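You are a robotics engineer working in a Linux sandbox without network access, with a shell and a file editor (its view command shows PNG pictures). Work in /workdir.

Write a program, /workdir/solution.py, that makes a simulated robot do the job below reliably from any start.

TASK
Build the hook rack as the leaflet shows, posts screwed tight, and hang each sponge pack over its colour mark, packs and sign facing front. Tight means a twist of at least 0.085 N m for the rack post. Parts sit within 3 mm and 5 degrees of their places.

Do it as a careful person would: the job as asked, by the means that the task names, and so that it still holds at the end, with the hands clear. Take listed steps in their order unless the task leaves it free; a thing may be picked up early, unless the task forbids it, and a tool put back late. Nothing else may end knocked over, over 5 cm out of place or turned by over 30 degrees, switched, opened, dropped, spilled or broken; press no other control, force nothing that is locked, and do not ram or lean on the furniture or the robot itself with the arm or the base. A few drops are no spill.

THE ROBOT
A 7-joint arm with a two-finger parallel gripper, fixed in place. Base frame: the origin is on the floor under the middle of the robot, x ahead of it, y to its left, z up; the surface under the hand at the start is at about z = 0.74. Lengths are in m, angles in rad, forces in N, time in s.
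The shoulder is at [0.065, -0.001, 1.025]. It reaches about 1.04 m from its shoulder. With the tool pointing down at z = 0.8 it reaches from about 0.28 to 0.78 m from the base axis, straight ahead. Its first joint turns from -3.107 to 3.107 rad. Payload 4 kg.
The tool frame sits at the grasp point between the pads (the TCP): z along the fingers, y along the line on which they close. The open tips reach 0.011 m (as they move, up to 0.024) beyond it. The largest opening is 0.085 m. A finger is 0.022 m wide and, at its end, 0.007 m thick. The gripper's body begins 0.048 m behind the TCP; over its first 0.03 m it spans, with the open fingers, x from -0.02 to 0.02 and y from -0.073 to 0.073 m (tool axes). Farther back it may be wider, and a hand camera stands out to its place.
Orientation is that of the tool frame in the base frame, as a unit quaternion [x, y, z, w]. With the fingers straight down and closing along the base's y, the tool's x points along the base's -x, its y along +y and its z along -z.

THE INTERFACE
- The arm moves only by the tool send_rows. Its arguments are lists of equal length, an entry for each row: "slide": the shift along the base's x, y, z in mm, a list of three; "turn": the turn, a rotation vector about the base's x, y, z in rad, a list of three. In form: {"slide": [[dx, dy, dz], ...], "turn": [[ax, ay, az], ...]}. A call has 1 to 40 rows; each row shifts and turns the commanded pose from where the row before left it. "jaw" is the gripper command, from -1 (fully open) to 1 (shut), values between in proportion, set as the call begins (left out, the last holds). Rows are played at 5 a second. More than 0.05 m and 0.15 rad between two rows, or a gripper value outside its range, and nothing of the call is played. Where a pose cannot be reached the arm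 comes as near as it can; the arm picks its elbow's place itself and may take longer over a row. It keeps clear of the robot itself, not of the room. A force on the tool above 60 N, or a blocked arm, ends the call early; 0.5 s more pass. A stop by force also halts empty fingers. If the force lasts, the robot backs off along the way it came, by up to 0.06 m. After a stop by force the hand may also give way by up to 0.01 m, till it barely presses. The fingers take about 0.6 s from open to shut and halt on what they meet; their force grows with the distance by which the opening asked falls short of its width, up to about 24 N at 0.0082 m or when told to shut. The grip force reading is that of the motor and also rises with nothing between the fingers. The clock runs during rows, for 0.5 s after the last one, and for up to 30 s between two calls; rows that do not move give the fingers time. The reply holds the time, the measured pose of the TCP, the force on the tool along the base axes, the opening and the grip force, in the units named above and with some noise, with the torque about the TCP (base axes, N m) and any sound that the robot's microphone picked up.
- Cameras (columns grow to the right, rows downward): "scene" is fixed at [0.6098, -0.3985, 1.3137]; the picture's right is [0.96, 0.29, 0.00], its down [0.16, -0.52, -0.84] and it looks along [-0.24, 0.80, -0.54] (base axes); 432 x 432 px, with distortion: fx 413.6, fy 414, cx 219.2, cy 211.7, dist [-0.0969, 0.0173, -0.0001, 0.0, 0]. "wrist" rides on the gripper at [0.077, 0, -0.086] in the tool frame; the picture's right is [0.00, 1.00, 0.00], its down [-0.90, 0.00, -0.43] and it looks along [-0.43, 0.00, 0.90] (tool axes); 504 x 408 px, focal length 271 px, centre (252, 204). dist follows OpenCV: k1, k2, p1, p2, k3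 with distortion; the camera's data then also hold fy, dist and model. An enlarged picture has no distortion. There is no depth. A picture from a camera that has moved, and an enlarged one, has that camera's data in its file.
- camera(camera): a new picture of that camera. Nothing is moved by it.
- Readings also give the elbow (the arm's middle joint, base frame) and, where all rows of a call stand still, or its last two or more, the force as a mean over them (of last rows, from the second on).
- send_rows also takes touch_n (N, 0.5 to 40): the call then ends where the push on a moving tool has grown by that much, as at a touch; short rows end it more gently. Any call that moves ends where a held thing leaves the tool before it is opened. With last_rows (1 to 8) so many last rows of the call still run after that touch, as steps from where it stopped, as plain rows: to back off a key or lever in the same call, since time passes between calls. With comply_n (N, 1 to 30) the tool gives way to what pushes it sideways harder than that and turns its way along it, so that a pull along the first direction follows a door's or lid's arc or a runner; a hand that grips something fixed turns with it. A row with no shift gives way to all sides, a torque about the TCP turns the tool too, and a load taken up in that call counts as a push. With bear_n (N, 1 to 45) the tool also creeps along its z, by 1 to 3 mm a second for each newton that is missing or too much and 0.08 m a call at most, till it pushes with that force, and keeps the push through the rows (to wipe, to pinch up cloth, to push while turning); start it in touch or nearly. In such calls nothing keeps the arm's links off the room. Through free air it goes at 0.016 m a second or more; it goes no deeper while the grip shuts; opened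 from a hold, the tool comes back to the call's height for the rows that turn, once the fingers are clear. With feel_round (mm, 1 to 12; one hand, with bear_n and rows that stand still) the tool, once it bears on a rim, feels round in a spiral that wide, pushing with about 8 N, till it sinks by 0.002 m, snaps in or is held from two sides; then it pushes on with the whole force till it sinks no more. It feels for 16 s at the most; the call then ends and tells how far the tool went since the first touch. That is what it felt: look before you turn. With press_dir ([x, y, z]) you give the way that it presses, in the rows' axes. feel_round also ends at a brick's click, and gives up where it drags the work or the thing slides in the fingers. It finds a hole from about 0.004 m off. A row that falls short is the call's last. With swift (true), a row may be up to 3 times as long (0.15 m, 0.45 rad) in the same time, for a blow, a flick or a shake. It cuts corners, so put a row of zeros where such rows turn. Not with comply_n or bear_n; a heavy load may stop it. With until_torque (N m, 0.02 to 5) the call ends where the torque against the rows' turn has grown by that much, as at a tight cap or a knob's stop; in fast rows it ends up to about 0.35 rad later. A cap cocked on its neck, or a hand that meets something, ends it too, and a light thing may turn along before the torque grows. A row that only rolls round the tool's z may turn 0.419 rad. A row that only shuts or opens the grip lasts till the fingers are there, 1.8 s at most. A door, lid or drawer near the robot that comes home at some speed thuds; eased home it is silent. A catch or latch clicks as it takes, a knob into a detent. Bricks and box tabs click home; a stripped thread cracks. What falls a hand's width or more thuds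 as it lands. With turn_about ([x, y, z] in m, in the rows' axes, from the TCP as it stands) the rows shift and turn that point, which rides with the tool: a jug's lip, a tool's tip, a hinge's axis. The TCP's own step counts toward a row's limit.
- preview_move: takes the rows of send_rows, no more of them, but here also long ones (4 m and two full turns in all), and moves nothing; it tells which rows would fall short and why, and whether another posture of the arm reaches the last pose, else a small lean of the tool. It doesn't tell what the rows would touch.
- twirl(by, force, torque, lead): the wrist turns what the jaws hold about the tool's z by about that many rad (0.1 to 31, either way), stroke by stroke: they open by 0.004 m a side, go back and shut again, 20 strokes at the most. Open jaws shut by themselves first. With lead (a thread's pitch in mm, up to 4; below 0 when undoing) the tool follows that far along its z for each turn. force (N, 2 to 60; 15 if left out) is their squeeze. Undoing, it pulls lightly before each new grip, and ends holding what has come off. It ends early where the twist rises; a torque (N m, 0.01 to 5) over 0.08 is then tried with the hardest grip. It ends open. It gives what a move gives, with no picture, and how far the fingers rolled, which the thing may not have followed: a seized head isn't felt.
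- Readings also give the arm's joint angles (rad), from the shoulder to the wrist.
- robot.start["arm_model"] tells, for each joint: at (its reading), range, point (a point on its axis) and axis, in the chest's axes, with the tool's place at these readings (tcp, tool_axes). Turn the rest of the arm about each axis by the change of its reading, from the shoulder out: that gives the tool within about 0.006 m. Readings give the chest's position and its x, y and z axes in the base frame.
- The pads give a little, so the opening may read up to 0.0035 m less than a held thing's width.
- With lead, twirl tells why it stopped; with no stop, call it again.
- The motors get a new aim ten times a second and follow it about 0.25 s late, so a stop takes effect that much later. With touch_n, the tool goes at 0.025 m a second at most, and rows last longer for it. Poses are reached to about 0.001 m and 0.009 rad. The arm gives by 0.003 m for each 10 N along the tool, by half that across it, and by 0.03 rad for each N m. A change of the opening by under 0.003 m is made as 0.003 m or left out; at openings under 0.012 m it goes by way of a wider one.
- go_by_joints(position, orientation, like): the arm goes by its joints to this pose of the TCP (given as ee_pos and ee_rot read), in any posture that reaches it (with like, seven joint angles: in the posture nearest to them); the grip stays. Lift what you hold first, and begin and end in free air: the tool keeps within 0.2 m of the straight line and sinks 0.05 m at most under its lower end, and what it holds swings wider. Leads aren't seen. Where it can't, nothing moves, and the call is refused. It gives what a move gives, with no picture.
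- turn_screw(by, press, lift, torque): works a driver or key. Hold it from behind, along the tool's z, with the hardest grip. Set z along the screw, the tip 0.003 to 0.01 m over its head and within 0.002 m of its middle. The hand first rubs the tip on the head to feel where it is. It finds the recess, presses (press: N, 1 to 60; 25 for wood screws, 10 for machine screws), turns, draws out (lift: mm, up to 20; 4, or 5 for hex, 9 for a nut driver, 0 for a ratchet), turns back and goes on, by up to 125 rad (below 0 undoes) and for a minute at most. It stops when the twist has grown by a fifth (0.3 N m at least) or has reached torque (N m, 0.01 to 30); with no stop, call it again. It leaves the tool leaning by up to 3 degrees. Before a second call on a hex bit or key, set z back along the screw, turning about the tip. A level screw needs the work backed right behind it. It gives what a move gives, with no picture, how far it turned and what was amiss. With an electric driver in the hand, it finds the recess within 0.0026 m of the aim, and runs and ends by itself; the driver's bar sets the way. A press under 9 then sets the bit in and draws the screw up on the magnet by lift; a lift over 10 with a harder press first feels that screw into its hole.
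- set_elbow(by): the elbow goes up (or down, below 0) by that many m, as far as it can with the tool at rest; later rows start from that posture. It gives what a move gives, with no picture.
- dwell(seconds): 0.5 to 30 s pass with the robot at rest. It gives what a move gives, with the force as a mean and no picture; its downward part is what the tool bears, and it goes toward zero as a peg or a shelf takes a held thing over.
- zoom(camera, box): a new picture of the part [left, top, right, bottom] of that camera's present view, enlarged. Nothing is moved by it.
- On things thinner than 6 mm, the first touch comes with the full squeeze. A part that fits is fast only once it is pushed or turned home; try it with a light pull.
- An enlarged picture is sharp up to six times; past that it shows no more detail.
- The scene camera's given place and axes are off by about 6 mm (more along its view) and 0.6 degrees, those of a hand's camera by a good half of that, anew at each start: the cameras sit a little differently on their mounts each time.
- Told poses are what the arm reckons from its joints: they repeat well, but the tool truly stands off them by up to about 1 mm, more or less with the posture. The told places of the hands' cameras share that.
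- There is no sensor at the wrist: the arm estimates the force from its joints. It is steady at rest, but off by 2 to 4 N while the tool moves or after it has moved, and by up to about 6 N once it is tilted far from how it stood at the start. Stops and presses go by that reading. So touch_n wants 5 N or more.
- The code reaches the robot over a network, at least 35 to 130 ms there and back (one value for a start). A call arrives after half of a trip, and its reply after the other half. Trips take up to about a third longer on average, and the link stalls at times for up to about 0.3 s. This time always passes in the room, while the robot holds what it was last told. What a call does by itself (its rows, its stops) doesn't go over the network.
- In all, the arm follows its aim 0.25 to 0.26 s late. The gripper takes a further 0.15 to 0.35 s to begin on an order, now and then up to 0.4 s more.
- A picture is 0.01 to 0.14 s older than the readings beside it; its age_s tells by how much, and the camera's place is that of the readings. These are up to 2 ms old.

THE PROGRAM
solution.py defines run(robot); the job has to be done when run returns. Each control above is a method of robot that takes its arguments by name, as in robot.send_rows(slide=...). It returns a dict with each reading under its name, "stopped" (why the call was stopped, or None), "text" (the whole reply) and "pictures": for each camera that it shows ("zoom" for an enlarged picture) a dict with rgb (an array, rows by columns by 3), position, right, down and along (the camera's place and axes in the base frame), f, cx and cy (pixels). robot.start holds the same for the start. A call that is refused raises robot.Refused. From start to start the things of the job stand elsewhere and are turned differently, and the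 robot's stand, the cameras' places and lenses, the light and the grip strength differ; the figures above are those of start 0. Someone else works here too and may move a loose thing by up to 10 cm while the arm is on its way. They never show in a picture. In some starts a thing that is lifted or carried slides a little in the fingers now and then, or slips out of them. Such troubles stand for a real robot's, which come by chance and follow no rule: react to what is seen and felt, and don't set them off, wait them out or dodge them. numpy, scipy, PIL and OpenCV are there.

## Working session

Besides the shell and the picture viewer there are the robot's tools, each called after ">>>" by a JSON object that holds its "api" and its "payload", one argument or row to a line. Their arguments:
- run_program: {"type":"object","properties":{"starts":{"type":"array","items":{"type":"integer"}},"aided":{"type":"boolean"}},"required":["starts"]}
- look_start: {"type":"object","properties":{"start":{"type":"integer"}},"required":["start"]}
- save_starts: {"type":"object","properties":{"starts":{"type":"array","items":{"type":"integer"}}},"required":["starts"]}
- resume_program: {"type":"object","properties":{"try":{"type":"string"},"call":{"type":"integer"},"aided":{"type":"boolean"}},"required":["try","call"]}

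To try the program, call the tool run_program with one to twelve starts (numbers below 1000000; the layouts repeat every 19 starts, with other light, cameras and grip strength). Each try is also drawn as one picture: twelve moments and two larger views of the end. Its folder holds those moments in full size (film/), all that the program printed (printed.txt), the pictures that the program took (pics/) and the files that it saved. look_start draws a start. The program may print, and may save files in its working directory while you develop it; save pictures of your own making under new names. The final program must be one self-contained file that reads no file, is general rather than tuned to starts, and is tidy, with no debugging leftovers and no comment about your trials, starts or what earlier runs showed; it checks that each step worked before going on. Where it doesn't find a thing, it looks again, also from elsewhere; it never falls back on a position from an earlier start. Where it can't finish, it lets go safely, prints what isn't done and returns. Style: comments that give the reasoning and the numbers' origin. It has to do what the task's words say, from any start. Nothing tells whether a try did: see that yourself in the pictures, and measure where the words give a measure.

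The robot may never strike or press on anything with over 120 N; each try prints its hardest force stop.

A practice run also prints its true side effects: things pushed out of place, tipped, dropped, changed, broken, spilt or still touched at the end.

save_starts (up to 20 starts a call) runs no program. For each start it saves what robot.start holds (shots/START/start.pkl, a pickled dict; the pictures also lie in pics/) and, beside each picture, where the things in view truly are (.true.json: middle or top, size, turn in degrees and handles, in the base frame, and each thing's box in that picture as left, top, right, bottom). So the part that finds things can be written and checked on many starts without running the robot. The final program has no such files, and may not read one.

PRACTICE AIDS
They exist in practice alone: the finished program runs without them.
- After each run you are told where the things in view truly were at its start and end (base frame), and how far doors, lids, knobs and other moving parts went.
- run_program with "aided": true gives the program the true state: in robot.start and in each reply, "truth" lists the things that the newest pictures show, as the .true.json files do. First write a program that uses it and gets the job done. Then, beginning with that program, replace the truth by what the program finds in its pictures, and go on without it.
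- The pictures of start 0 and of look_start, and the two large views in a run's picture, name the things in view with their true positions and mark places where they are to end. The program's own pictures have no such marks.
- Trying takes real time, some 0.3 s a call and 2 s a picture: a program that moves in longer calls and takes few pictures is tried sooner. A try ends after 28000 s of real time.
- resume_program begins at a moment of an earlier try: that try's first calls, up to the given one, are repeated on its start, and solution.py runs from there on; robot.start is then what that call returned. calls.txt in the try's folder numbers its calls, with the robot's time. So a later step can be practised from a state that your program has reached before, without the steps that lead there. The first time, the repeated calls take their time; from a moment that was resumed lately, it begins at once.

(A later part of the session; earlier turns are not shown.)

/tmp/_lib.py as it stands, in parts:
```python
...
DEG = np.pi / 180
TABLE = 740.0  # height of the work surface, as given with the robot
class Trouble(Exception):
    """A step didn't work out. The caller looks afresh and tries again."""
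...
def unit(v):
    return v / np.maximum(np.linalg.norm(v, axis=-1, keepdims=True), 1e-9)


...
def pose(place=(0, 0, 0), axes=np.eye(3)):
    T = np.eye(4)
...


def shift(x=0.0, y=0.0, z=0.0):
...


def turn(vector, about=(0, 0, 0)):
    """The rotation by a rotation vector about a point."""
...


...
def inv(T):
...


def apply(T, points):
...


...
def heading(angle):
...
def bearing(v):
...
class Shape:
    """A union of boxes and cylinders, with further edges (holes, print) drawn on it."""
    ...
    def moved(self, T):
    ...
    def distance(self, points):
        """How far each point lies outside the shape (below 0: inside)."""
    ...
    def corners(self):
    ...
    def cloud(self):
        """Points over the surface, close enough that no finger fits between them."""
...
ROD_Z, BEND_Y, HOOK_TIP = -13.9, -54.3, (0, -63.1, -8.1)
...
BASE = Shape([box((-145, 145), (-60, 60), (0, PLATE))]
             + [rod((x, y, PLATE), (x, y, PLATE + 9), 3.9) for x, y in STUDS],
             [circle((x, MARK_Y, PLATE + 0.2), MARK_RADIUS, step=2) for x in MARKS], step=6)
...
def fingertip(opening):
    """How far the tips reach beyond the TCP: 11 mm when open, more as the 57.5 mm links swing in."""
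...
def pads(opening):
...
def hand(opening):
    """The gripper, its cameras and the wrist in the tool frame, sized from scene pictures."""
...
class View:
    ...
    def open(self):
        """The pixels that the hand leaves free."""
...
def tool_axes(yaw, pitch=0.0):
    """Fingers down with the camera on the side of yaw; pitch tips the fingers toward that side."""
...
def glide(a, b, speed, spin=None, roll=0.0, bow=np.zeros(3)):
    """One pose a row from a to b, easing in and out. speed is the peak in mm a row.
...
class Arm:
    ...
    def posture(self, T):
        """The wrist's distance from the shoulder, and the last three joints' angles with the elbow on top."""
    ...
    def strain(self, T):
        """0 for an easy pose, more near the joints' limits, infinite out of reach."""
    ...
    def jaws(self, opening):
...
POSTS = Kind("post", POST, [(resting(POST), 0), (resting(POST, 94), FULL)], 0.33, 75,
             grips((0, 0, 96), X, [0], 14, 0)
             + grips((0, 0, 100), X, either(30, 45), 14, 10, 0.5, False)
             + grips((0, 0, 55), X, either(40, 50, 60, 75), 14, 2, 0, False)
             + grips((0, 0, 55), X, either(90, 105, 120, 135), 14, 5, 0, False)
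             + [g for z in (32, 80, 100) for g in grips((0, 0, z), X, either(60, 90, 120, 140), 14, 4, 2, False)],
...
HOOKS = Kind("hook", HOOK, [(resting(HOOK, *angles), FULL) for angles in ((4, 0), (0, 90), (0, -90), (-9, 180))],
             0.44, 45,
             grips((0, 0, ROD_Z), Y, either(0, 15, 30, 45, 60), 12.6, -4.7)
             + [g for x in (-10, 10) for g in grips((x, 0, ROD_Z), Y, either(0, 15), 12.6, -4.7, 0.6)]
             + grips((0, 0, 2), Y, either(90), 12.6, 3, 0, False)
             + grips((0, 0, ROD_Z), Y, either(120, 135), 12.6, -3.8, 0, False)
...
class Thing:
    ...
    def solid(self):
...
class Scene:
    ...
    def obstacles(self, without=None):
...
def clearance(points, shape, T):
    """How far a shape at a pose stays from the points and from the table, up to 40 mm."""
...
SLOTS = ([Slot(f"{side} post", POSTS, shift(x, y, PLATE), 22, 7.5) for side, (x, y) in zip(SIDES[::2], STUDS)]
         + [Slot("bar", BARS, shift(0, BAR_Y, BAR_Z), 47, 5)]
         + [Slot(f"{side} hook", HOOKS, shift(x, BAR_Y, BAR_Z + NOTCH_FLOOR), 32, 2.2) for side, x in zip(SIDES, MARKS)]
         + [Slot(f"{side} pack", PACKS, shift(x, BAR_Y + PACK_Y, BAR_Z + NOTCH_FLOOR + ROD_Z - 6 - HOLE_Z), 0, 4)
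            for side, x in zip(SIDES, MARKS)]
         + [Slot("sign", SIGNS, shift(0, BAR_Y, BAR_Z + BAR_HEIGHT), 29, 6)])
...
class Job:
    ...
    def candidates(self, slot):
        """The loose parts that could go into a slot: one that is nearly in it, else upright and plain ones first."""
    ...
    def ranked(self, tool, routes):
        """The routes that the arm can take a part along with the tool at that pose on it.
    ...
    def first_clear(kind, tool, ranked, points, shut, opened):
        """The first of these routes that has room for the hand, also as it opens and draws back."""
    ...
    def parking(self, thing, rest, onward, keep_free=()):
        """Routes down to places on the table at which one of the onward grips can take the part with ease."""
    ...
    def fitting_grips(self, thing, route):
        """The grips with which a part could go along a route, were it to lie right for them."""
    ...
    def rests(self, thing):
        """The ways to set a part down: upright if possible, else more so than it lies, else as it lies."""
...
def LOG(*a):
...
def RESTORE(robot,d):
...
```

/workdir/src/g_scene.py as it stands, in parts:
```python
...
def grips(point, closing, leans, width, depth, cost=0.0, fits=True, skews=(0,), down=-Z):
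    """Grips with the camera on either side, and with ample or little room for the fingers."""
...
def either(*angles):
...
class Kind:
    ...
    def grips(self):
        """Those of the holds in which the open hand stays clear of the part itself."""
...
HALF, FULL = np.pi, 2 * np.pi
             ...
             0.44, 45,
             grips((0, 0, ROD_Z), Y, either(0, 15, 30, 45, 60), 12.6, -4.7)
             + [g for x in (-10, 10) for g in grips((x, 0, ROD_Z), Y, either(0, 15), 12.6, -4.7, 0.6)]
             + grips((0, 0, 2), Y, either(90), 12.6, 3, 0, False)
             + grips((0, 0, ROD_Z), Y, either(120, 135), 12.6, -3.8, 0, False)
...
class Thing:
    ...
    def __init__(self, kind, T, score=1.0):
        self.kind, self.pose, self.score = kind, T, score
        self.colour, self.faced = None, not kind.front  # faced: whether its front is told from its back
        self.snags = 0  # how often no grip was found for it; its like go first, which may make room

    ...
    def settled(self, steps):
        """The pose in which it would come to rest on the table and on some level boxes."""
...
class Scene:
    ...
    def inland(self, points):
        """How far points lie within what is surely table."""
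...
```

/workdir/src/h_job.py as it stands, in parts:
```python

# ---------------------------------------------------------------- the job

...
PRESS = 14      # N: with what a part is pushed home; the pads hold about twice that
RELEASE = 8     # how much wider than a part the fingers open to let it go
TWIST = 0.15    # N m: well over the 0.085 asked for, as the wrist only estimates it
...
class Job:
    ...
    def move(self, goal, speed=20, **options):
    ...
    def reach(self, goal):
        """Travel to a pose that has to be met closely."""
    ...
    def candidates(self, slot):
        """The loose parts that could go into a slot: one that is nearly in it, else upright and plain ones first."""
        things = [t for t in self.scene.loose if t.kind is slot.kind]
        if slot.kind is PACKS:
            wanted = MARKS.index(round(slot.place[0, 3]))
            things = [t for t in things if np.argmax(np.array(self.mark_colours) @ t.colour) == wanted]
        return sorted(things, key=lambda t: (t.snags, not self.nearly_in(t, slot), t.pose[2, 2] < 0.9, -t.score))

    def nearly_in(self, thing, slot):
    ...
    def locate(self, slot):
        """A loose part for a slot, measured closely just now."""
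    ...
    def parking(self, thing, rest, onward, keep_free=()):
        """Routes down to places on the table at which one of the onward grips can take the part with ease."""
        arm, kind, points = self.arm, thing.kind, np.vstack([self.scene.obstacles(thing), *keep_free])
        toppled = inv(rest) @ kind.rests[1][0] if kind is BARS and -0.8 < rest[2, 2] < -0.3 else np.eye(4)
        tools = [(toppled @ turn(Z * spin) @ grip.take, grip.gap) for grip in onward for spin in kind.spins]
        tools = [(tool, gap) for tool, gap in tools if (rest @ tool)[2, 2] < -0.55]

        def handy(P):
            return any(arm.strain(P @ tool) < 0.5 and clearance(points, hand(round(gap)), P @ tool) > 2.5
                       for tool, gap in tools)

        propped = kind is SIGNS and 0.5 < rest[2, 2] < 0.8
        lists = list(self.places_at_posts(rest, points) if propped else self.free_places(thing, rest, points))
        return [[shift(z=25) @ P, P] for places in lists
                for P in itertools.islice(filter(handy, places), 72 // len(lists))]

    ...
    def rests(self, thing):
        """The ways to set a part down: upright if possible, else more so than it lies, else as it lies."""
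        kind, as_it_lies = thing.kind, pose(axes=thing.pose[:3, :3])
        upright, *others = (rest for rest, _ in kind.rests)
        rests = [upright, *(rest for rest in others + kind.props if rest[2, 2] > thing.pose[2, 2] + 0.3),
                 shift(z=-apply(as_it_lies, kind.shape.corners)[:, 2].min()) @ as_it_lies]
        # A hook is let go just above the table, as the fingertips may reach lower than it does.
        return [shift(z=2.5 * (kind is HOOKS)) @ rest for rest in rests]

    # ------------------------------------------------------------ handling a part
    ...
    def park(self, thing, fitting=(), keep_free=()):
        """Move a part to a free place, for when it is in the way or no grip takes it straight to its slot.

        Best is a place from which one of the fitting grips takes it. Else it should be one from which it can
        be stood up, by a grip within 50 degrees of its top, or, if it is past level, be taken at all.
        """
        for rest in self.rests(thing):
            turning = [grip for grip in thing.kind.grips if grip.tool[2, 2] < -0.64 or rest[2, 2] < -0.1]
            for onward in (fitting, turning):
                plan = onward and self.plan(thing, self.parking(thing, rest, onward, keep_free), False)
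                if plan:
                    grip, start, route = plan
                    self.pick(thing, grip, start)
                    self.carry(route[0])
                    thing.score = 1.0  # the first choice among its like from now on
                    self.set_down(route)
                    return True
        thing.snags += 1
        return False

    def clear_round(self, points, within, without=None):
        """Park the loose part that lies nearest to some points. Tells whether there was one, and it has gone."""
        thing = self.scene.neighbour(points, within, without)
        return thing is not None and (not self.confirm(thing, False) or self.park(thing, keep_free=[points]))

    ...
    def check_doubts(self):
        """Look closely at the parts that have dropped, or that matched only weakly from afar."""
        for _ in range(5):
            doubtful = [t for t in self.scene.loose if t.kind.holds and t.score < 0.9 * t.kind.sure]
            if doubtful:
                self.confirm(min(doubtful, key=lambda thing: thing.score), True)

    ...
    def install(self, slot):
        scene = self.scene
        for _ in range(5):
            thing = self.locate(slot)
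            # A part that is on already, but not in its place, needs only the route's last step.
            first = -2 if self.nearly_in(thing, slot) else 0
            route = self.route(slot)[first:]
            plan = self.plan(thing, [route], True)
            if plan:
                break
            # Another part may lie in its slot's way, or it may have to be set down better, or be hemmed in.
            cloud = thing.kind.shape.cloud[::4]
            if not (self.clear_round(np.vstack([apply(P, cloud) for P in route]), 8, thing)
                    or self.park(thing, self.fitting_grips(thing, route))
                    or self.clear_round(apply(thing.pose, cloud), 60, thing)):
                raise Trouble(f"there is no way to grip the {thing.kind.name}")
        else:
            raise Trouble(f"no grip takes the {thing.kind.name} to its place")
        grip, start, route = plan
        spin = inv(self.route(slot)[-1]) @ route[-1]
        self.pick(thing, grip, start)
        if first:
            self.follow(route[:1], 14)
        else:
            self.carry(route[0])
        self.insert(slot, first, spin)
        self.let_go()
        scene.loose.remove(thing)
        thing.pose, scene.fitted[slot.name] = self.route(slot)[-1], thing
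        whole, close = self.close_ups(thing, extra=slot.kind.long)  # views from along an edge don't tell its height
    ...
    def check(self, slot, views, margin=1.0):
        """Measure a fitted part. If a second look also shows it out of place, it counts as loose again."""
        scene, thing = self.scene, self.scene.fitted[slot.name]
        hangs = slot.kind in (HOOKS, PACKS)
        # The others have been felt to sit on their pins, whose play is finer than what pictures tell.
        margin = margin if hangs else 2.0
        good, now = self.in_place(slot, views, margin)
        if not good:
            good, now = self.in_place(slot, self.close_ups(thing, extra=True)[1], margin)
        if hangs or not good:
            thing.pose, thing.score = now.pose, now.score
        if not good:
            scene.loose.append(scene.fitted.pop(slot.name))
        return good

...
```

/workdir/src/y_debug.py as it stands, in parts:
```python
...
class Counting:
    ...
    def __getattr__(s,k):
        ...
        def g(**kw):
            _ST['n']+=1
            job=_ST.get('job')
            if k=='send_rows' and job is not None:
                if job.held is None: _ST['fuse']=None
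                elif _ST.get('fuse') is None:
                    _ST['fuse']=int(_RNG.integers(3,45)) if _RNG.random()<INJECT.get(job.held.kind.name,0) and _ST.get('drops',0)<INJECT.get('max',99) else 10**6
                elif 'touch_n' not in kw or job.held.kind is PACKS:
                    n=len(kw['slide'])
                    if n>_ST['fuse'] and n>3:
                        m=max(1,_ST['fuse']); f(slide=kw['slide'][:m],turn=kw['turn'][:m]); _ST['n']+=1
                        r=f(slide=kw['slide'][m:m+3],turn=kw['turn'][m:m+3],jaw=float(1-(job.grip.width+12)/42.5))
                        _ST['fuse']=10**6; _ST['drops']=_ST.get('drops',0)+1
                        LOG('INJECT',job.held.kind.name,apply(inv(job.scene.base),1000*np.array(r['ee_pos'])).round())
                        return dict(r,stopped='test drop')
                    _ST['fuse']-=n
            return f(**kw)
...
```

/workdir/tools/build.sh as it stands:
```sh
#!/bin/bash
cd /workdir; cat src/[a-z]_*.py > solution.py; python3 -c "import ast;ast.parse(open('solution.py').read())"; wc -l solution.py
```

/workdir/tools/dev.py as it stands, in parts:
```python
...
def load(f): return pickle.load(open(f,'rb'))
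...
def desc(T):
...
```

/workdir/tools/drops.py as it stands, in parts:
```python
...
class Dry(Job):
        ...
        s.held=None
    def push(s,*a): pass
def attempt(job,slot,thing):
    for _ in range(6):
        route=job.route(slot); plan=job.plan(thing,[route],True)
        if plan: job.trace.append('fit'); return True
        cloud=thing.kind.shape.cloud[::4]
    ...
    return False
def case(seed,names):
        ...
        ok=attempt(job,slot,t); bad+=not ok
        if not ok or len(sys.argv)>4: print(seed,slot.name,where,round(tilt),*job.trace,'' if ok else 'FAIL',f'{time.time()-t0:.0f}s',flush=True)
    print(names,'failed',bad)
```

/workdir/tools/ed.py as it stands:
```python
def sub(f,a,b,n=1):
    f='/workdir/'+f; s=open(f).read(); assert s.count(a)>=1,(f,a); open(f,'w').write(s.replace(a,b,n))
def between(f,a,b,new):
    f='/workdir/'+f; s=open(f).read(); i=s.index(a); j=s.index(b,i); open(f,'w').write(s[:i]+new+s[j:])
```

```bash
cd /workdir && cat > /tmp/t17.py <<'E'
exec(open('/workdir/tools/dev.py').read())
job=RESTORE(None,load(f'runs/030_start17/snap5_1.pkl')); sc=job.scene; arm=job.arm
slot=SLOTS[5]; t=job.candidates(slot)[0]; print(desc(t.pose), t.pose[:3,0], t.solid.corners[:,2].min())
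route=job.route(slot); F=job.fitting_grips(t,route); pts=sc.obstacles(t)
for g in HOOKS.grips:
    T=t.pose@g.take
    if g.fits and T[2,2]<-0.4: print(g in F,g.tool[:3,2],g.tool[:3,3],g.gap,'x',T[2,0].round(2),'strain',round(arm.strain(T),2),np.array(arm.posture(T)),'clear',round(clearance(pts,hand(round(g.width)),T),1),round(clearance(pts,hand(round(g.gap)),T),1))
E
python3 /tmp/t17.py;  awk '/SNAP 5 2/,/SNAP 6/' runs/030_start17/log.txt | grep -E "close |plan|TROUBLE" | cut -c1-160 | head
```

```text
[632.14 213.58 750.47] yaw 12.32 z[ 0.24 -0.97 -0.  ] [0.11 0.02 0.99] 741.595045973258
False [-0.5   0.   -0.87] [14.6   0.   11.39] 28.6 x -0.86 strain 0.0 [668.07  -0.94   1.52  -0.95] clear -32.8 -32.8
False [-0.5   0.   -0.87] [14.6   0.   11.39] 20.6 x -0.86 strain 0.0 [668.07  -0.94   1.52  -0.95] clear -32.8 -32.8
False [-0.5   0.   -0.87] [14.6   0.   11.39] 28.6 x 0.86 strain 0.0 [668.07  -0.94   1.52   2.19] clear -32.8 -32.8
False [-0.5   0.   -0.87] [14.6   0.   11.39] 20.6 x 0.86 strain 0.0 [668.07  -0.94   1.52   2.19] clear -32.8 -32.8
False [-0.71  0.   -0.71] [20.65  0.    6.75] 28.6 x -0.7 strain 0.0 [653.32  -0.75   1.37  -1.06] clear -13.1 -13.1
False [-0.71  0.   -0.71] [20.65  0.    6.75] 20.6 x -0.7 strain 0.0 [653.32  -0.75   1.37  -1.06] clear -13.1 -13.1
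False [-0.71  0.   -0.71] [20.65  0.    6.75] 28.6 x 0.7 strain 0.0 [653.32  -0.75   1.37   2.08] clear 4.5 4.1
False [-0.71  0.   -0.71] [20.65  0.    6.75] 20.6 x 0.7 strain 0.0 [653.32  -0.75   1.37   2.08] clear 4.5 4.2
False [-0.87  0.   -0.5 ] [25.29  0.    0.7 ] 28.6 x -0.5 strain 0.0 [645.58  -0.54   1.25  -1.23] clear -2.8 -2.8
False [-0.87  0.   -0.5 ] [25.29  0.    0.7 ] 20.6 x -0.5 strain 0.0 [645.58  -0.54   1.25  -1.23] clear -2.8 -2.8
False [-0.87  0.   -0.5 ] [25.29  0.    0.7 ] 28.6 x 0.5 strain 0.0 [645.58  -0.54   1.25   1.91] clear 7.5 7.2
False [-0.87  0.   -0.5 ] [25.29  0.    0.7 ] 20.6 x 0.5 strain 0.0 [645.58  -0.54   1.25   1.91] clear 7.5 7.2
[505] close hook [589.3 228.9 758.7] yaw 149.4 z[0.04 0.06 1.  ] 0.62 [ 0.75 -2.01 -3.15]
[505] plan hook True 0.58 (12.6, 28.6, array([ 0.,  0., -1.]), array([599.37,   0.04,   1.  ,  -0.99]), array([664.27,  -0.  ,   1.33,   1.89]))
```

```bash
cd /workdir && cat > /tmp/t17.py <<'E'
exec(open('/workdir/tools/dev.py').read())
job=RESTORE(None,load(f'runs/030_start17/snap5_1.pkl')); sc=job.scene; arm=job.arm
slot=SLOTS[5]; t=job.candidates(slot)[0]; t.pose=shift(z=-2.6)@t.pose
route=job.route(slot); F=job.fitting_grips(t,route); pts=sc.obstacles(t)
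R=job.parking(t,job.rests(t)[0],F); print(len(R),{tuple(apply(r[-1],HOOKS.middle)[:2].round()) for r in R})
for g in HOOKS.grips:
    c,s=job.first_clear(HOOKS,g.take,job.ranked(g.take,[[t.pose]]),pts,g.width,g.gap)
    if (s or (g.fits and abs((t.pose@g.take)[2,2]+.7)<.1)) and g.tool[2,2]<-0.2 and g.gap-g.width>10:
        rk=job.ranked(g.tool,R)
        print(round(c,2),round(clearance(pts,hand(round(g.gap)),t.pose@g.take),1),g.width,g.tool[:3,2],len(rk),max([round(clearance(pts,hand(round(g.width+8)),r[-1]@g.tool),1) for _,r in rk],default=None))
E
python3 /tmp/t17.py | sed 's/np.float64//g'
```

```text
72 {((682.0), (152.0)), ((587.0), (241.0)), ((651.0), (247.0)), ((658.0), (228.0)), ((326.0), (243.0)), ((603.0), (255.0)), ((677.0), (171.0)), ((504.0), (270.0)), ((524.0), (236.0)), ((595.0), (223.0)), ((514.0), (253.0)), ((648.0), (195.0)), ((403.0), (205.0)), ((572.0), (227.0)), ((327.0), (298.0)), ((297.0), (297.0)), ((467.0), (290.0)), ((671.0), (190.0)), ((660.0), (157.0)), ((378.0), (209.0)), ((642.0), (214.0)), ((532.0), (218.0)), ((366.0), (225.0)), ((638.0), (162.0)), ((258.0), (393.0)), ((643.0), (265.0)), ((626.0), (200.0)), ((580.0), (209.0)), ((437.0), (184.0)), ((392.0), (222.0)), ((369.0), (254.0)), ((354.0), (241.0)), ((312.0), (284.0))}
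inf -13.1 12.6 [-0.71  0.   -0.71] 36 2.5
inf 1.5 12.6 [-0.71  0.   -0.71] 36 2.5
0.66 4.6 12.6 [-0.87  0.   -0.5 ] 30 -22.4
```

```bash
cd /workdir && cat > /tmp/e5.py <<'E'
exec(open('/workdir/tools/ed.py').read())
sub('src/g_scene.py',"""12.6, -4.7)
             + [g for x in (-10, 10)""","""12.6, -4.7)
             + grips((0, 0, ROD_Z), Y, either(45), 12.6, -7.2, 0.3)
             + [g for x in (-10, 10)""")
between('src/h_job.py',"        rests = [upright, *(rest","    # -------","""        return [upright, *(rest for rest in others + kind.props if rest[2, 2] > thing.pose[2, 2] + 0.3),
                shift(z=-apply(as_it_lies, kind.shape.corners)[:, 2].min()) @ as_it_lies]

""")
sub('src/h_job.py',"""        return [[shift(z=25) @ P, P] for places in lists
""","""        # A hook is let go just above the table, as the fingertips may reach lower than it does.
        return [[shift(z=25) @ P, shift(z=2.5 * (kind is HOOKS)) @ P] for places in lists
""")
sub('src/h_job.py',"""        return sorted(things, key=lambda t: (t.snags, not self.nearly_in(t, slot), t.pose[2, 2] < 0.9, -t.score))""",
"""        middle = apply(self.scene.base @ slot.place, slot.kind.middle)
        return sorted(things, key=lambda t: (t.snags, np.linalg.norm(t.middle - middle) > 45, t.pose[2, 2] < 0.9, -t.score))""")
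sub('src/h_job.py',"one that is nearly in it, else upright and plain ones first","first one that is at it, then upright and plain ones")
between('src/h_job.py',"            plan = self.plan(thing, [route], True)","                raise Trouble(f\"there is no way to grip","""            cloud = thing.kind.shape.cloud[::4]
            swept = np.vstack([apply(P, cloud) for P in route])
            if self.clear_round(swept, 4, thing):  # another part lies in its way
                continue
            plan = self.plan(thing, [route], True)
            if plan:
                break
            # It may have to be set down better, or the hand may be hemmed in at either end.
            if not (self.park(thing, self.fitting_grips(thing, route))
                    or self.clear_round(apply(thing.pose, cloud), 60, thing) or self.clear_round(swept, 30, thing)):
""")
sub('tools/drops.py',"""plan=job.plan(thing,[route],True)
""","""plan=job.plan(thing,[route],True)
""")
E
python3 /tmp/e5.py; (timeout 560 python3 tools/drops.py hook 0 60 > /tmp/d1.txt &  timeout 560 python3 tools/drops.py pack 0 60 > /tmp/d2.txt; wait); cat /tmp/d1.txt /tmp/d2.txt; cat tools/synth.py | head -40
```

```text
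0 middle hook [-155  177    7] 171 FAIL 6s
9 right hook [ 79 -16  19] 171 h29>171 h9>171 h9>171 h9>171 h9>171 h9>171 FAIL 53s
11 left hook [-42   3  19] 171 h46>90 h0>90 h0>90 h0>90 h0>90 h0>90 FAIL 30s
12 left hook [-69  32  20] 90 FAIL 4s
14 right hook [28 24 20] 90 FAIL 4s
16 middle hook [-14  -2  20] 90 FAIL 5s
18 middle hook [-35  39  19] 171 FAIL 6s
34 left hook [-85  11  19] 171 FAIL 9s
35 middle hook [18 11 20] 90 FAIL 5s
41 right hook [60 14 20] 90 FAIL 5s
42 right hook [53 19 19] 171 FAIL 10s
47 right hook [55 23 20] 90 FAIL 6s
48 middle hook [ 44 -15  19] 171 h22>171 h9>171 h9>171 h9>171 h9>171 h9>171 FAIL 46s
55 right hook [38 25 20] 90 FAIL 3s
58 left hook [-83  -7  19] 171 h22>171 h22>171 h22>171 h22>171 h22>171 h22>171 FAIL 69s
['hook'] failed 15
14 right pack [62 -7 27] 90 FAIL 2s
16 middle pack [83  2 34] 90 FAIL 3s
26 middle pack [ 159 -148   15] 90 FAIL 2s
32 left pack [ 3 -7 34] 90 FAIL 2s
33 middle pack [ 130 -106   15] 90 p20>90 p0>90 p0>90 p0>90 p0>90 p0>90 FAIL 26s
34 left pack [-77 -26  34] 90 FAIL 2s
47 right pack [59 13 27] 90 FAIL 3s
48 middle pack [-70  -6  27] 90 FAIL 3s
52 middle pack [-5 -6 27] 90 FAIL 3s
55 right pack [49 -6 34] 90 s0>0 FAIL 6s
59 middle pack [ 35 -11  27] 90 s0>0 FAIL 5s
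['pack'] failed 11
exec(open('/workdir/tools/dev.py').read())
_LOG=LOG
def LOG(*a): pass
def synth(s,flip=0):
    job=RESTORE(None,load('/workdir/runs/013_start0/snap0.pkl')); sc=job.scene; T={}
    for f in glob.glob(f'/workdir/shots/{s}/pics/*.true.json'):
        for t in json.load(open(f))['things']: T[(t['name'],tuple(t['centre']))]=t
    sc.loose=[]; sc.leaflet=None; cl=[np.zeros((0,3))]
    for t in T.values():
        c=1000*np.array(t['centre']); R=turn(Z*t.get('yaw',0)*DEG); n=t['name']
        K={'rack post':POSTS,'notched bar':BARS,'saddle hook':HOOKS,'hook rack sign':SIGNS,'hook holder':HOLDERS}.get(n,PACKS if 'sponge pack' in n else None)
        if n=='hook rack base': sc.base=pose((*c[:2],TABLE))@R
        elif n=='hook rack leaflet': sc.leaflet=pose((*c[:2],TABLE))@R@shift(y=-96)
        elif K:
            if K is POSTS and c[2]<780: R=R@turn(Z*(90+180*flip)*DEG)@turn(X*94*DEG)
            if K is HOOKS: R=R@turn(X*t['tilt']*DEG)
            P=pose(c)@R@pose(-K.middle)
            if K is POSTS and c[2]<780: P=shift(z=TABLE-apply(P,POST.corners)[:,2].min())@P
            th=Thing(K,P)
            if K is PACKS: th.colour=job.mark_colours[['pink','orange','purple'].index(n.split()[0])]
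            sc.loose.append(th)
        elif 'size' in t and 'flap' not in n and 'wall' not in n:
            h=500*np.array(t['size'])+8; cl.append(apply(pose(c)@R,Shape([box(*[(-x,x) for x in h])],step=5).cloud))
    if sc.leaflet is None: sc.leaflet=pose(sc.base[:3,3]+245*heading(38*DEG))@turn(Z*-52*DEG)@shift(y=-96)
    sc.clutter=np.vstack(cl); sc.ground=np.zeros((0,2)); sc.note_ground(apply(sc.leaflet,[(x,y,0) for x in range(-500,500,10) for y in range(-600,200,10)]))
    return job
def chain(job):
    out=[]; sc=job.scene
    for slot in job.undone():
        steps=''
        for _ in range(4):
            thing=job.candidates(slot)[0]
            plan=job.plan(thing,[job.route(slot)],True)
            if plan: break
            for k,rest in enumerate(job.rests(thing)):
                p=job.plan(thing,job.parking(thing,rest,[g for g in thing.kind.grips if g.tool[2,2]<-.64]),False)
                if p: thing.pose=p[2][-1]; steps+='ul'[k]; break
            else: steps+='X'; break
        if plan:
            g=plan[0]; lean=np.degrees(np.arccos(-g.tool[2,2])); sk=not np.allclose(g.take,g.tool)
```

```bash
cd /workdir && cat > /tmp/lp.py <<'E'
import sys; A=sys.argv[1:]; sys.argv=['x']
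exec(open('/workdir/tools/drops.py').read())
job,slot,t=case(int(A[1]),[A[0]]); sc=job.scene; arm=job.arm; K=t.kind
route=job.route(slot); F=job.fitting_grips(t,route)
for _ in range(2): job.park(t,F)
print(job.trace,desc(t.pose),len(F),{(tuple(g.tool[:3,2].round(1).tolist())) for g in F}); pts=sc.obstacles(t)
for rest in job.rests(t)[:-1]:
  R=job.parking(t,rest,[g for g in K.grips if g.tool[2,2]<-0.64]); print('rest',rest[2,:3],len(R))
  for g in K.grips:
    T=t.pose@g.take
    if T[2,2]<-0.45 and (rest@g.tool)[2,2]<-0.45 and g.gap-g.width<10 and T[2,0]>0:
        rk=job.ranked(g.tool,R); c=round(clearance(pts,hand(round(g.gap)),T),1); e=max([round(clearance(pts,hand(round(g.width+8)),r[-1]@g.tool),1) for _,r in rk],default=-99)
        if min(c,e)>-2: print(round(arm.strain(T),1),c,g.width,g.tool[:3,2],g.tool[:3,3],len(rk),e)
E
python3 /tmp/lp.py pack 33 > /tmp/o1 & python3 /tmp/lp.py hook 9; python3 /tmp/lp.py hook 11; cat /tmp/o1
```

```text
['h29>171', 'h9>171'] [510.25 280.77 746.45] yaw -66.54 z[-0.14 -0.06 -0.99] 48 {(-0.5, 0.0, -0.9), (0.5, 0.0, -0.9), (0.7, 0.0, -0.7), (-0.3, 0.0, -1.0), (0.3, 0.0, -1.0), (0.0, 0.0, -1.0), (-0.7, 0.0, -0.7)}
rest [0.   0.07 1.  ] 72
rest [-1.  0.  0.] 21
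0.0 -1.6 12.6 [0.71 0.   0.71] [-20.01   0.   -33.91] 17 5.5
rest [1. 0. 0.] 21
0.0 -1.7 12.6 [-0.71  0.    0.71] [ 20.01   0.   -33.91] 19 5.5
['h46>90', 'h0>90'] [626.98 225.98 750.5 ] yaw 120.00 z[-0.5   0.87  0.  ] 48 {(-0.5, 0.0, -0.9), (0.5, 0.0, -0.9), (0.7, 0.0, -0.7), (-0.3, 0.0, -1.0), (0.3, 0.0, -1.0), (0.0, 0.0, -1.0), (-0.7, 0.0, -0.7)}
rest [0.   0.07 1.  ] 72
0.0 4.0 12.6 [ 0.71  0.   -0.71] [-20.65   0.     6.75] 34 2.5
0.0 4.0 12.6 [ 0.71  0.   -0.71] [-22.41   0.     8.51] 34 4.3
['p20>90', 'p0>90'] [600.11 306.46 754.6 ] yaw -120.88 z[-0.86  0.51  0.  ] 12 {(0.0, 0.0, -1.0), (0.0, -0.2, -1.0), (0.0, -0.1, -1.0)}
rest [0. 0. 1.] 72
0.0 4.7 44 [ 0.   -0.87 -0.5 ] [ 0.   13.98 62.07] 27 18.2
0.1 -1.2 44 [ 0.   -0.71 -0.71] [ 0.   11.41 65.41] 36 40
0.0 6.4 44 [ 0.   -0.71 -0.71] [ 0.   14.24 32.24] 37 9.8
0.0 8.2 44 [ 0.   -0.87 -0.5 ] [ 0.   17.44 48.07] 27 4.2
0.0 2.4 44 [ 0.   -0.71 -0.71] [ 0.   14.24 52.24] 36 29.8
```

```bash
cd /workdir && cat > /tmp/e6.py <<'E'
exec(open('/workdir/tools/ed.py').read())
between('src/h_job.py',"        Best is a place from which one of the fitting","            for onward in (fitting","""        Best is a place from which one of the fitting grips takes it. Else it should be one from which it can
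        be turned further up, with the hand within 55 degrees of upright and off the table.
        \"\"\"
        rests = self.rests(thing)
        turning = [grip for grip in thing.kind.grips if any(
            T[2, 2] < -0.55 and apply(T, hand(round(grip.width + RELEASE)).corners)[:, 2].min() > 0
            for T in (rest @ grip.tool for rest in rests[:-1]))]
        thing.tried.append(thing.pose)
        for rest in rests:
""")
sub('src/h_job.py',"""            return any(arm.strain(P @ tool) < 0.5 and clearance(points, hand(round(gap)), P @ tool) > 2.5
                       for tool, gap in tools)
""","""            return all(np.abs(apply(P - T, kind.shape.corners)).max() > 15 for T in thing.tried) and any(
                arm.strain(P @ tool) < 0.5 and all(clearance(points, hand(round(gap)), P @ tool @ shift(z=-back)) > 2.5
                                                   for back in (0, kind.back / 2, kind.back)) for tool, gap in tools)
""")
sub('src/g_scene.py',"""        self.snags = 0 ""","""        self.tried = []  # the poses from which it had to be moved, so that it isn't put back there
        self.snags = 0 """)
sub('src/h_job.py',"    def clear_round(self",'''    def shoves(self, thing, points):
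        """The shifts along the table that bring a part out into the open, the shortest for each direction."""
        scene, tall = self.scene, cKDTree(points[points[:, 2] > TABLE + 30, :2])
        floor = thing.solid.corners[:, 2].min()
        in_the_way = points[points[:, 2] > floor + 6]
        for angle in np.arange(16) * FULL / 16:
            for length in range(10, 200, 10):
                way = length * heading(angle)
                T, middle = pose(way) @ thing.pose, thing.middle + way
                if (thing.kind.shape.distance(apply(inv(T), in_the_way)).min() < min(3, length / 10 - 2)
                        or scene.inland(middle) < min(20, scene.inland(thing.middle))):
                    break
                if length >= 30 and tall.query(middle[:2])[0] > 55:  # the upright hand needs 40 to 60 mm
                    yield way
                    break

    def shove(self, thing):
        """Push a part that no grip can get at into the open, with the fingertips. Tells whether that could be done."""
        arm, points, fingers = self.arm, self.scene.obstacles(thing), hand(SHOVING)
        cloud = apply(thing.pose, thing.kind.shape.cloud)
        middle, everything, options = cloud.mean(0), np.vstack([points, cloud]), []
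        level = cloud[:, 2].min() + np.clip(np.ptp(cloud[:, 2]) / 4, 5, 10)  # low, so that it slides rather than tips
        for way, lean, swing, roll in itertools.product(self.shoves(thing, points), (0, 20, 35, 50, 65), range(12), range(4)):
            # The hand leans toward any side, and the fingers face the way with their flanks or their backs.
            T = turn(heading(swing * FULL / 12) * lean * DEG) @ pose(axes=tool_axes(bearing(way) + roll * HALF / 2))
            T = T @ shift(z=-fingertip(SHOVING))
            T = pose((*middle[:2], level - apply(T, Shape(pads(SHOVING)).corners)[:, 2].min())) @ T
            strain = max(arm.strain(T), arm.strain(pose(way) @ T), arm.strain(T @ shift(z=-60)))
            if strain < 2.5 and (lean or not swing):
                options.append((strain + lean / 20 + np.linalg.norm(way) / 40 + roll % 2 / 2, way, T))
        for _, way, T in sorted(options, key=lambda option: option[0]):
            if clearance(points, fingers, T) < 2:
                continue
            behind = next(by for by in itertools.count(10, 4) if clearance(cloud, fingers, pose(-by * unit(way) + Z) @ T) > 3)
            start, end = pose(-behind * unit(way)) @ T, pose(way - (behind - 4) * unit(way)) @ T
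            leave = pose(-5 * unit(way)) @ end
            if (all(clearance(everything, fingers, start @ shift(z=-back)) > 2 for back in range(0, 61, 10))
                    and all(clearance(points, fingers, P) > 2 for P in glide(start, end, 10) + glide(leave, leave @ shift(z=-60), 15))):
                LOG('shove', thing.kind.name, way @ self.scene.base[:3, :3], T[:3, 2] @ self.scene.base[:3, :3], np.array(arm.posture(T)))
                return self.push(thing, way, start, end, leave)
        return False

    def push(self, thing, way, start, end, leave):
        arm = self.arm
        arm.jaws(SHOVING)
        self.reach(start @ shift(z=-60))
        self.move(start, 5, touch_n=8)
        thing.pose, thing.score, thing.snags = pose(way) @ thing.pose, 0.0, 0
        arm.move(end, 5, touch_n=8)
        self.move(leave @ inv(end) @ arm.tool, 5)
        self.move(arm.tool @ shift(z=-60), 8)
        return True

    def clear_round(self''')
sub('src/h_job.py',"RELEASE = 8 ","SHOVING = 8     # the opening with which a part is pushed: a broad front, with no gap for a hook's saddle\nRELEASE = 8 ")
sub('tools/drops.py',"    def push(s,*a): pass","""    def push(s,t,way,start,*a):
        s.trace.append(f"S{np.linalg.norm(way):.0f}/{np.degrees(np.arccos(-start[2,2])):.0f}"); P=pose(way)@t.pose; t.pose=P
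        if (np.abs(apply(inv(s.scene.base),t.middle)[:2])>(145,60)).any(): t.pose=shift(z=TABLE-t.solid.corners[:,2].min())@P
        t.pose=t.settled(BASE.moved(s.scene.base).solids[:1]); return True""")
E
python3 /tmp/e6.py; sed -i "s/if not ok or len(sys.argv)>4:/if not ok or len(sys.argv)>4 or any(x[0]=='S' for x in job.trace):/" tools/drops.py; (timeout 570 python3 tools/drops.py hook 0 60 > /tmp/d1.txt &  timeout 570 python3 tools/drops.py pack 0 60 > /tmp/d2.txt; wait); cat /tmp/d1.txt /tmp/d2.txt
```

```text
0 middle hook [-155  177    7] 171 FAIL 7s
12 left hook [-69  32  20] 90 S140/50 h6>90 fit  8s
14 right hook [28 24 20] 90 FAIL 5s
16 middle hook [-14  -2  20] 90 S30/20 h14>90 fit  9s
18 middle hook [-35  39  19] 171 S60/50 h22>170 h46>90 h0>90 h45>4 fit  23s
34 left hook [-85  11  19] 171 S100/20 h46>90 fit  11s
35 middle hook [18 11 20] 90 FAIL 5s
41 right hook [60 14 20] 90 S40/35 h14>90 fit  8s
42 right hook [53 19 19] 171 FAIL 9s
47 right hook [55 23 20] 90 FAIL 5s
55 right hook [38 25 20] 90 FAIL 4s
['hook'] failed 6
14 right pack [62 -7 27] 90 FAIL 3s
16 middle pack [83  2 34] 90 FAIL 4s
26 middle pack [ 159 -148   15] 90 S30/20 S30/20 S30/20 S30/20 S30/20 S30/20 FAIL 17s
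32 left pack [ 3 -7 34] 90 FAIL 3s
34 left pack [-77 -26  34] 90 FAIL 4s
47 right pack [59 13 27] 90 FAIL 3s
48 middle pack [-70  -6  27] 90 FAIL 3s
52 middle pack [-5 -6 27] 90 FAIL 4s
55 right pack [49 -6 34] 90 s0>0 FAIL 6s
59 middle pack [ 35 -11  27] 90 s0>0 S100/50 p30>0 fit  8s
['pack'] failed 9
```

```bash
cd /workdir && cat > /tmp/sh.py <<'E'
import sys; A=sys.argv[1:]; sys.argv=['x']
exec(open('/workdir/tools/drops.py').read())
for a in A[1:]:
    job,slot,thing=case(int(a),[A[0]]); self=job; sc=job.scene; B=sc.base[:3,:3]
    arm, points, fingers = self.arm, self.scene.obstacles(thing), hand(SHOVING)
    cloud = apply(thing.pose, thing.kind.shape.cloud); middle=cloud.mean(0); everything=np.vstack([points,cloud])
    level = cloud[:, 2].min() + np.clip(np.ptp(cloud[:, 2]) / 4, 5, 10)
    W=list(self.shoves(thing,points)); print(a,'r',np.linalg.norm((middle-arm.shoulder)[:2]).round(),'ways',[(w@B)[:2].round().astype(int).tolist() for w in W]); ok=[]
    for way, lean, swing, roll in itertools.product(W, (0, 20, 35, 50, 65), range(12), range(4)):
        T = turn(heading(swing * FULL / 12) * lean * DEG) @ pose(axes=tool_axes(bearing(way) + roll * HALF / 2))
        T = T @ shift(z=-fingertip(SHOVING))
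        T = pose((*middle[:2], level - apply(T, Shape(pads(SHOVING)).corners)[:, 2].min())) @ T
        if clearance(points, fingers, T) < 2: continue
        behind = next(by for by in itertools.count(10, 4) if clearance(cloud, fingers, pose(-by * unit(way) + Z) @ T) > 3)
        start, end = pose(-behind * unit(way)) @ T, pose(way - (behind - 4) * unit(way)) @ T
        if all(clearance(everything, fingers, start @ shift(z=-back)) > 2 for back in range(0, 61, 10)) and all(clearance(points, fingers, P) > 2 for P in glide(start, end, 10)):
            ok.append((round(max(arm.strain(start),arm.strain(end),arm.strain(start@shift(z=-60))),1),lean,(way@B)[:2].round().tolist(),(T[:3,2]@B).round(1).tolist(),np.round(arm.posture(start),1).tolist()))
    print('  ',len(ok),*sorted(ok)[:2],sep='\n   ')
E
python3 /tmp/sh.py pack 14 16 32 34 47 48 52 55 > /tmp/o1 & python3 /tmp/sh.py hook 0 14 35 42 47 55; wait; cat /tmp/o1
```

```text
0 r 597.0 ways [[-47, -18], [-29, -28], [-12, -27], [-1, -40], [14, -37], [34, -36], [-80, 2]]
  
   13
   (inf, 35, [34.0, -36.0], [0.1, 0.6, -0.8], [755.7, 0.3, 2.1, -1.6])
   (inf, 35, [34.0, -36.0], [0.4, 0.4, -0.8], [787.2, 0.1, 2.2, -1.6])
14 r 640.0 ways [[69, 72], [29, 74], [-1, 70], [-36, 83], [-79, 76], [-156, -68], [28, -64], [50, -49], [130, -51]]
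  
   0
35 r 553.0 ways [[-29, -40], [-9, -39], [6, -40], [21, -34], [49, -35], [136, -33], [-188, -30], [-136, -84]]
  
   34
   (inf, 35, [-136.0, -84.0], [0.1, 0.6, -0.8], [723.5, -0.1, 2.0, 0.5])
   (inf, 35, [21.0, -34.0], [0.1, 0.6, -0.8], [718.4, -0.0, 2.0, 0.6])
42 r 569.0 ways [[-76, -105], [-23, -97], [8, -49], [26, -43], [73, -53], [-153, -94]]
  
   13
   (inf, 35, [-153.0, -94.0], [-0.2, 0.5, -0.8], [740.1, 0.2, 2.2, -2.7])
   (inf, 35, [-153.0, -94.0], [-0.2, 0.5, -0.8], [741.5, 0.2, 2.2, -1.1])
47 r 566.0 ways [[-76, -105], [-23, -97], [8, -49], [31, -51], [-162, -99]]
  
   5
   (inf, 35, [-162.0, -99.0], [-0.2, 0.5, -0.8], [736.7, 0.2, 2.2, -2.7])
   (inf, 35, [8.0, -49.0], [-0.2, 0.5, -0.8], [717.1, 0.2, 1.9, 0.0])
55 r 639.0 ways [[68, 73], [28, 75], [-2, 70], [-33, 73], [-73, 68], [-164, -75], [25, -55], [59, -55]]
  
   0
14 r 622.0 ways [[-48, 110], [-108, 104], [-174, -76], [65, -26]]
  
   0
16 r 574.0 ways [[-41, -80], [-7, -90], [25, -76], [45, -53], [8, 100], [-99, -84]]
  
   0
32 r 661.0 ways [[-80, -76], [-33, -73], [-2, -80], [29, -75], [76, -80], [119, -53], [170, -4], [-39, 103]]
  
   3
   (inf, 35, [170.0, -4.0], [0.1, 0.6, -0.8], [869.8, 0.2, 2.2, -2.7])
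   (inf, 35, [170.0, -4.0], [0.1, 0.6, -0.8], [869.8, 0.2, 2.2, 0.4])
34 r 604.0 ways [[-35, -49], [-14, -58], [9, -59], [37, -60], [81, -59], [185, -44], [-49, -8], [-51, -31]]
  
   39
   (inf, 35, [-51.0, -31.0], [-0.2, 0.5, -0.8], [738.1, 0.3, 2.2, -2.5])
   (inf, 35, [-49.0, -8.0], [-0.2, 0.5, -0.8], [761.1, 0.3, 2.2, -2.9])
47 r 556.0 ways [[-71, -97], [-21, -88], [16, -99], [52, -85], [-153, -94]]
  
   0
48 r 613.0 ways [[97, 101], [40, 102], [-56, -58], [-44, -112]]
  
   0
52 r 596.0 ways [[95, 102], [39, 103], [-4, 110], [-50, 109], [-170, -6], [-127, -58], [131, -49]]
  
   4
   (inf, 50, [-170.0, -6.0], [-0.2, 0.7, -0.6], [383.4, -2.3, 0.7, -0.4])
   (inf, 50, [-170.0, -6.0], [-0.2, 0.7, -0.6], [383.4, -2.3, 0.7, 2.7])
55 r 602.0 ways [[39, 103], [-4, 110], [84, -32]]
  
   0
```

```bash
cd /workdir && cat > /tmp/e7.py <<'E'
exec(open('/workdir/tools/ed.py').read())
between('src/h_job.py',"    def shoves(self","    def clear_round(self",'''    def shoves(self, thing, points):
        """The shifts along the table that bring a part further into the open, each with the room that it then has."""
        scene, tall = self.scene, cKDTree(points[points[:, 2] > TABLE + 30, :2])
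        in_the_way = points[points[:, 2] > thing.solid.corners[:, 2].min() + 6]
        for angle in np.arange(16) * FULL / 16:
            most = tall.query(thing.middle[:2])[0]
            for length in range(10, 200, 10):
                way = length * heading(angle)
                T, middle = pose(way) @ thing.pose, thing.middle + way
                if (thing.kind.shape.distance(apply(inv(T), in_the_way)).min() < min(3, length / 10 - 2)
                        or scene.inland(middle) < min(20, scene.inland(thing.middle)) or most > 80):
                    break
                room = tall.query(middle[:2])[0]
                if room > most + 15:
                    most = room
                    yield way, room

    def shove(self, thing):
        """Push or rake a part that no grip can get at into the open. Tells whether the hand has room for that."""
        arm, points, fingers = self.arm, self.scene.obstacles(thing), hand(SHOVING)
        cloud = apply(thing.pose, thing.kind.shape.cloud)
        middle, height, everything, options = cloud.mean(0), np.ptp(cloud[:, 2]), np.vstack([points, cloud]), []
        level = cloud[:, 2].min() + np.clip(height / 4, 5, 10)  # low, so that it slides rather than tips
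        ways = list(self.shoves(thing, points))
        for lean, swing, yaw in itertools.product((0, 15, 28, 40, 52, 65), *[np.arange(16) * FULL / 16] * 2):
            T = turn(heading(swing) * lean * DEG) @ pose(axes=tool_axes(yaw)) @ shift(z=-fingertip(SHOVING))
            T = pose((*middle[:2], level - apply(T, Shape(pads(SHOVING)).corners)[:, 2].min())) @ T
            if (lean or not swing) and arm.strain(T) < 3 and clearance(points, fingers, T) > 2:
                # The fingers should meet it squarely, with their flanks or their backs.
                options += [(arm.strain(T) + lean / 20 + np.linalg.norm(way) / 60 - min(room, 70) / 12
                             + abs(np.sin(2 * (yaw - bearing(way)))), way, T) for way, room in ways]
        for _, way, T in sorted(options, key=lambda option: option[0])[:1500]:
            behind = next(by for by in itertools.count(10, 4) if clearance(cloud, fingers, pose(-by * unit(way)) @ T) > 3)
            start = pose(-behind * unit(way)) @ T
            end, leave = pose(way + 4 * unit(way)) @ start, pose(way) @ start
            for over in (start, shift(z=height) @ start):
                inward, outward = [over @ shift(z=-60), over, start], [start, end, leave, leave @ shift(z=-60)]
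                if all(arm.strain(P) < 3.5 and clearance(near, fingers, P) > 2
                       for near, stops in ((everything, inward[::-1]), (points, outward))
                       for a, b in zip(stops, stops[1:]) for P in glide(a, b, 15)):
                    LOG('shove', thing.kind.name, way @ self.scene.base[:3, :3], T[:3, 2] @ self.scene.base[:3, :3], np.array(arm.posture(T)))
                    self.push(thing, way, inward, outward)
                    return True
        return False

    def push(self, thing, way, inward, outward):
        arm = self.arm
        arm.jaws(SHOVING)
        self.reach(inward[0])
        thing.score, thing.snags = 0.0, 0  # it will have to be looked for
        for T in inward[1:]:
            self.move(T, 5, touch_n=8)
        thing.pose = pose(way) @ thing.pose
        for T in outward[1:]:
            self.move(T, 5, touch_n=8)

''')
sub('tools/drops.py',"def push(s,t,way,start,*a):","def push(s,t,way,inward,*a):\n        start=inward[-1]")
sub('src/h_job.py',"or self.clear_round(swept, 30, thing)):","or self.clear_round(swept, 30, thing)\n                    or self.shove(thing)):")
sub('src/h_job.py',"""        for _ in range(5):
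            thing = self.locate(slot)""","""        for _ in range(6):
            thing = self.locate(slot)""")
E
python3 /tmp/e7.py; cat > /tmp/some.py <<'E'
import sys; A=sys.argv[1:]; sys.argv=['x']
exec(open('/workdir/tools/drops.py').read())
for a in A[1:]:
    t0=time.time(); job,slot,t=case(int(a),[A[0]]); where=apply(inv(job.scene.base),t.middle).round().astype(int)
    ok=attempt(job,slot,t); print(a,slot.name,where,round(bearing(job.scene.base[:3,0])/DEG),*job.trace,'' if ok else 'FAIL',f'{time.time()-t0:.0f}s',flush=True)
E
python3 /tmp/some.py pack 14 16 26 32 34 47 48 52 55 59 > /tmp/o1 & python3 /tmp/some.py hook 0 12 14 16 18 34 35 41 42 47 55; wait; cat /tmp/o1
```

```text
0 middle hook [-155  177    7] 159 S50/0 h10>170 h46>90 h0>90 h45>4 fit  28s
12 left hook [-69  32  20] -43 S40/52 FAIL 17s
14 right hook [28 24 20] -46 S40/40 FAIL 14s
16 middle hook [-14  -2  20] 117 S80/28 h6>90 fit  11s
Still running in the background as job /tmp/bash_jobs.1000/9e26f34d4ec4 (pid 5592).
```

```bash
cat /tmp/o1; kill -- -$(cat /tmp/bash_jobs.1000/9e26f34d4ec4/pid)
```

```text
14 right pack [62 -7 27] -46 S20/28 FAIL 16s
16 middle pack [83  2 34] 117 FAIL 7s
26 middle pack [ 159 -148   15] 159 FAIL 2s
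32 left pack [ 3 -7 34] 159 S20/65 FAIL 9s
34 left pack [-77 -26  34] 126 S30/15 FAIL 15s
47 right pack [59 13 27] 126 FAIL 6s
48 middle pack [-70  -6  27] -46 S40/65 FAIL 11s
52 middle pack [-5 -6 27] -47 S20/52 FAIL 11s
55 right pack [49 -6 34] -47 s0>0 S80/52 FAIL 16s
59 middle pack [ 35 -11  27] -44 s0>0 S170/40 p41>0 fit  14s
```

```bash
cd /workdir && python3 - <<'E'
exec(open('/workdir/tools/ed.py').read())
sub('src/h_job.py',"if clearance(cloud, fingers, pose(-by * unit(way)) @ T) > 3)","\n                          if fingers.distance(apply(inv(T), cloud[::3] + by * unit(way))).min() > 3)")
sub('tools/drops.py',"t.pose=t.settled(BASE.moved(s.scene.base).solids[:1]); return True","t.pose=t.settled(BASE.moved(s.scene.base).solids[:1]); s.trace[-1]+=str(apply(inv(s.scene.base),t.middle).round().astype(int).tolist()).replace(' ','')")
E
timeout 400 python3 /tmp/some.py pack 14 26 32 34 48 52 55 > /tmp/o1 & timeout 400 python3 /tmp/some.py hook 12 14 18 34 35 41 42 47 55; wait; cat /tmp/o1
```

```text
12 left hook [-69  32  20] -43 S40/52[-40,59,16] FAIL 19s
14 right hook [28 24 20] -46 S140/52[159,-27,11] h5>90 fit  11s
18 middle hook [-35  39  19] 159 S150/52[-172,100,7] h10>170 h60>90 h45>4 fit  26s
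34 left hook [-85  11  19] 126 S110/28[-194,-6,7] h46>90 fit  14s
35 middle hook [18 11 20] 126 S20/52[29,-6,17] FAIL 18s
41 right hook [60 14 20] -51 S130/28[185,-23,5] h6>90 fit  9s
42 right hook [53 19 19] 126 FAIL 13s
47 right hook [55 23 20] 126 FAIL 9s
55 right hook [38 25 20] -47 FAIL 11s
14 right pack [62 -7 27] -46 S20/28[44,0,27] FAIL 16s
26 middle pack [ 159 -148   15] 159 FAIL 3s
32 left pack [ 3 -7 34] 159 S20/65[21,-15,34] FAIL 9s
34 left pack [-77 -26  34] 126 S30/15[-48,-21,34] FAIL 12s
48 middle pack [-70  -6  27] -46 S40/65[-30,-5,27] FAIL 11s
52 middle pack [-5 -6 27] -47 S20/52[-24,1,27] FAIL 11s
55 right pack [49 -6 34] -47 s0>0 FAIL 13s
```

```bash
cd /workdir && python3 - <<'E'
exec(open('/workdir/tools/ed.py').read())
sub('src/h_job.py',"            most = tall.query(thing.middle[:2])[0]\n","            most = max(35, tall.query(thing.middle[:2])[0])  # the upright hand needs 40 to 60 mm\n")
sub('src/h_job.py',"""        # The others have been felt to sit on their pins, whose play is finer than what pictures tell.
        margin = margin if hangs else 2.0""","""        # Bar and sign have been felt to sit on their pins, whose play is finer than what pictures tell.
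        margin = 2.0 if slot.kind.long else max(margin, 1.2 * (slot.kind is POSTS))""")
E
timeout 400 python3 /tmp/some.py hook 0 16 34 41 > /tmp/o1 & timeout 400 python3 /tmp/some.py hook 12 14 18 35 55; wait; cat /tmp/o1; sed -i "s/^INJECT=.*/INJECT={'hook':0.45,'max':2}/" src/y_debug.py; sed -i "s/_RNG.integers(3,45)/_RNG.integers(22,48)/" src/y_debug.py; bash tools/build.sh
```

```text
12 left hook [-69  32  20] -43 S130/52[50,-22,17] h26>90 fit  12s
14 right hook [28 24 20] -46 S130/52[149,-24,11] h5>90 fit  9s
18 middle hook [-35  39  19] 159 S150/52[-172,100,7] h10>170 h60>90 h45>4 fit  24s
35 middle hook [18 11 20] 126 FAIL 8s
55 right hook [38 25 20] -47 FAIL 6s
0 middle hook [-155  177    7] 159 S60/0[-101,153,7] h10>170 h46>90 h0>90 h45>4 fit  26s
16 middle hook [-14  -2  20] 117 S80/28[57,-38,17] h6>90 fit  10s
34 left hook [-85  11  19] 126 S110/28[-194,-6,7] h46>90 fit  13s
41 right hook [60 14 20] -51 S140/28[194,-26,5] h6>90 fit  9s
2317 solution.py
```

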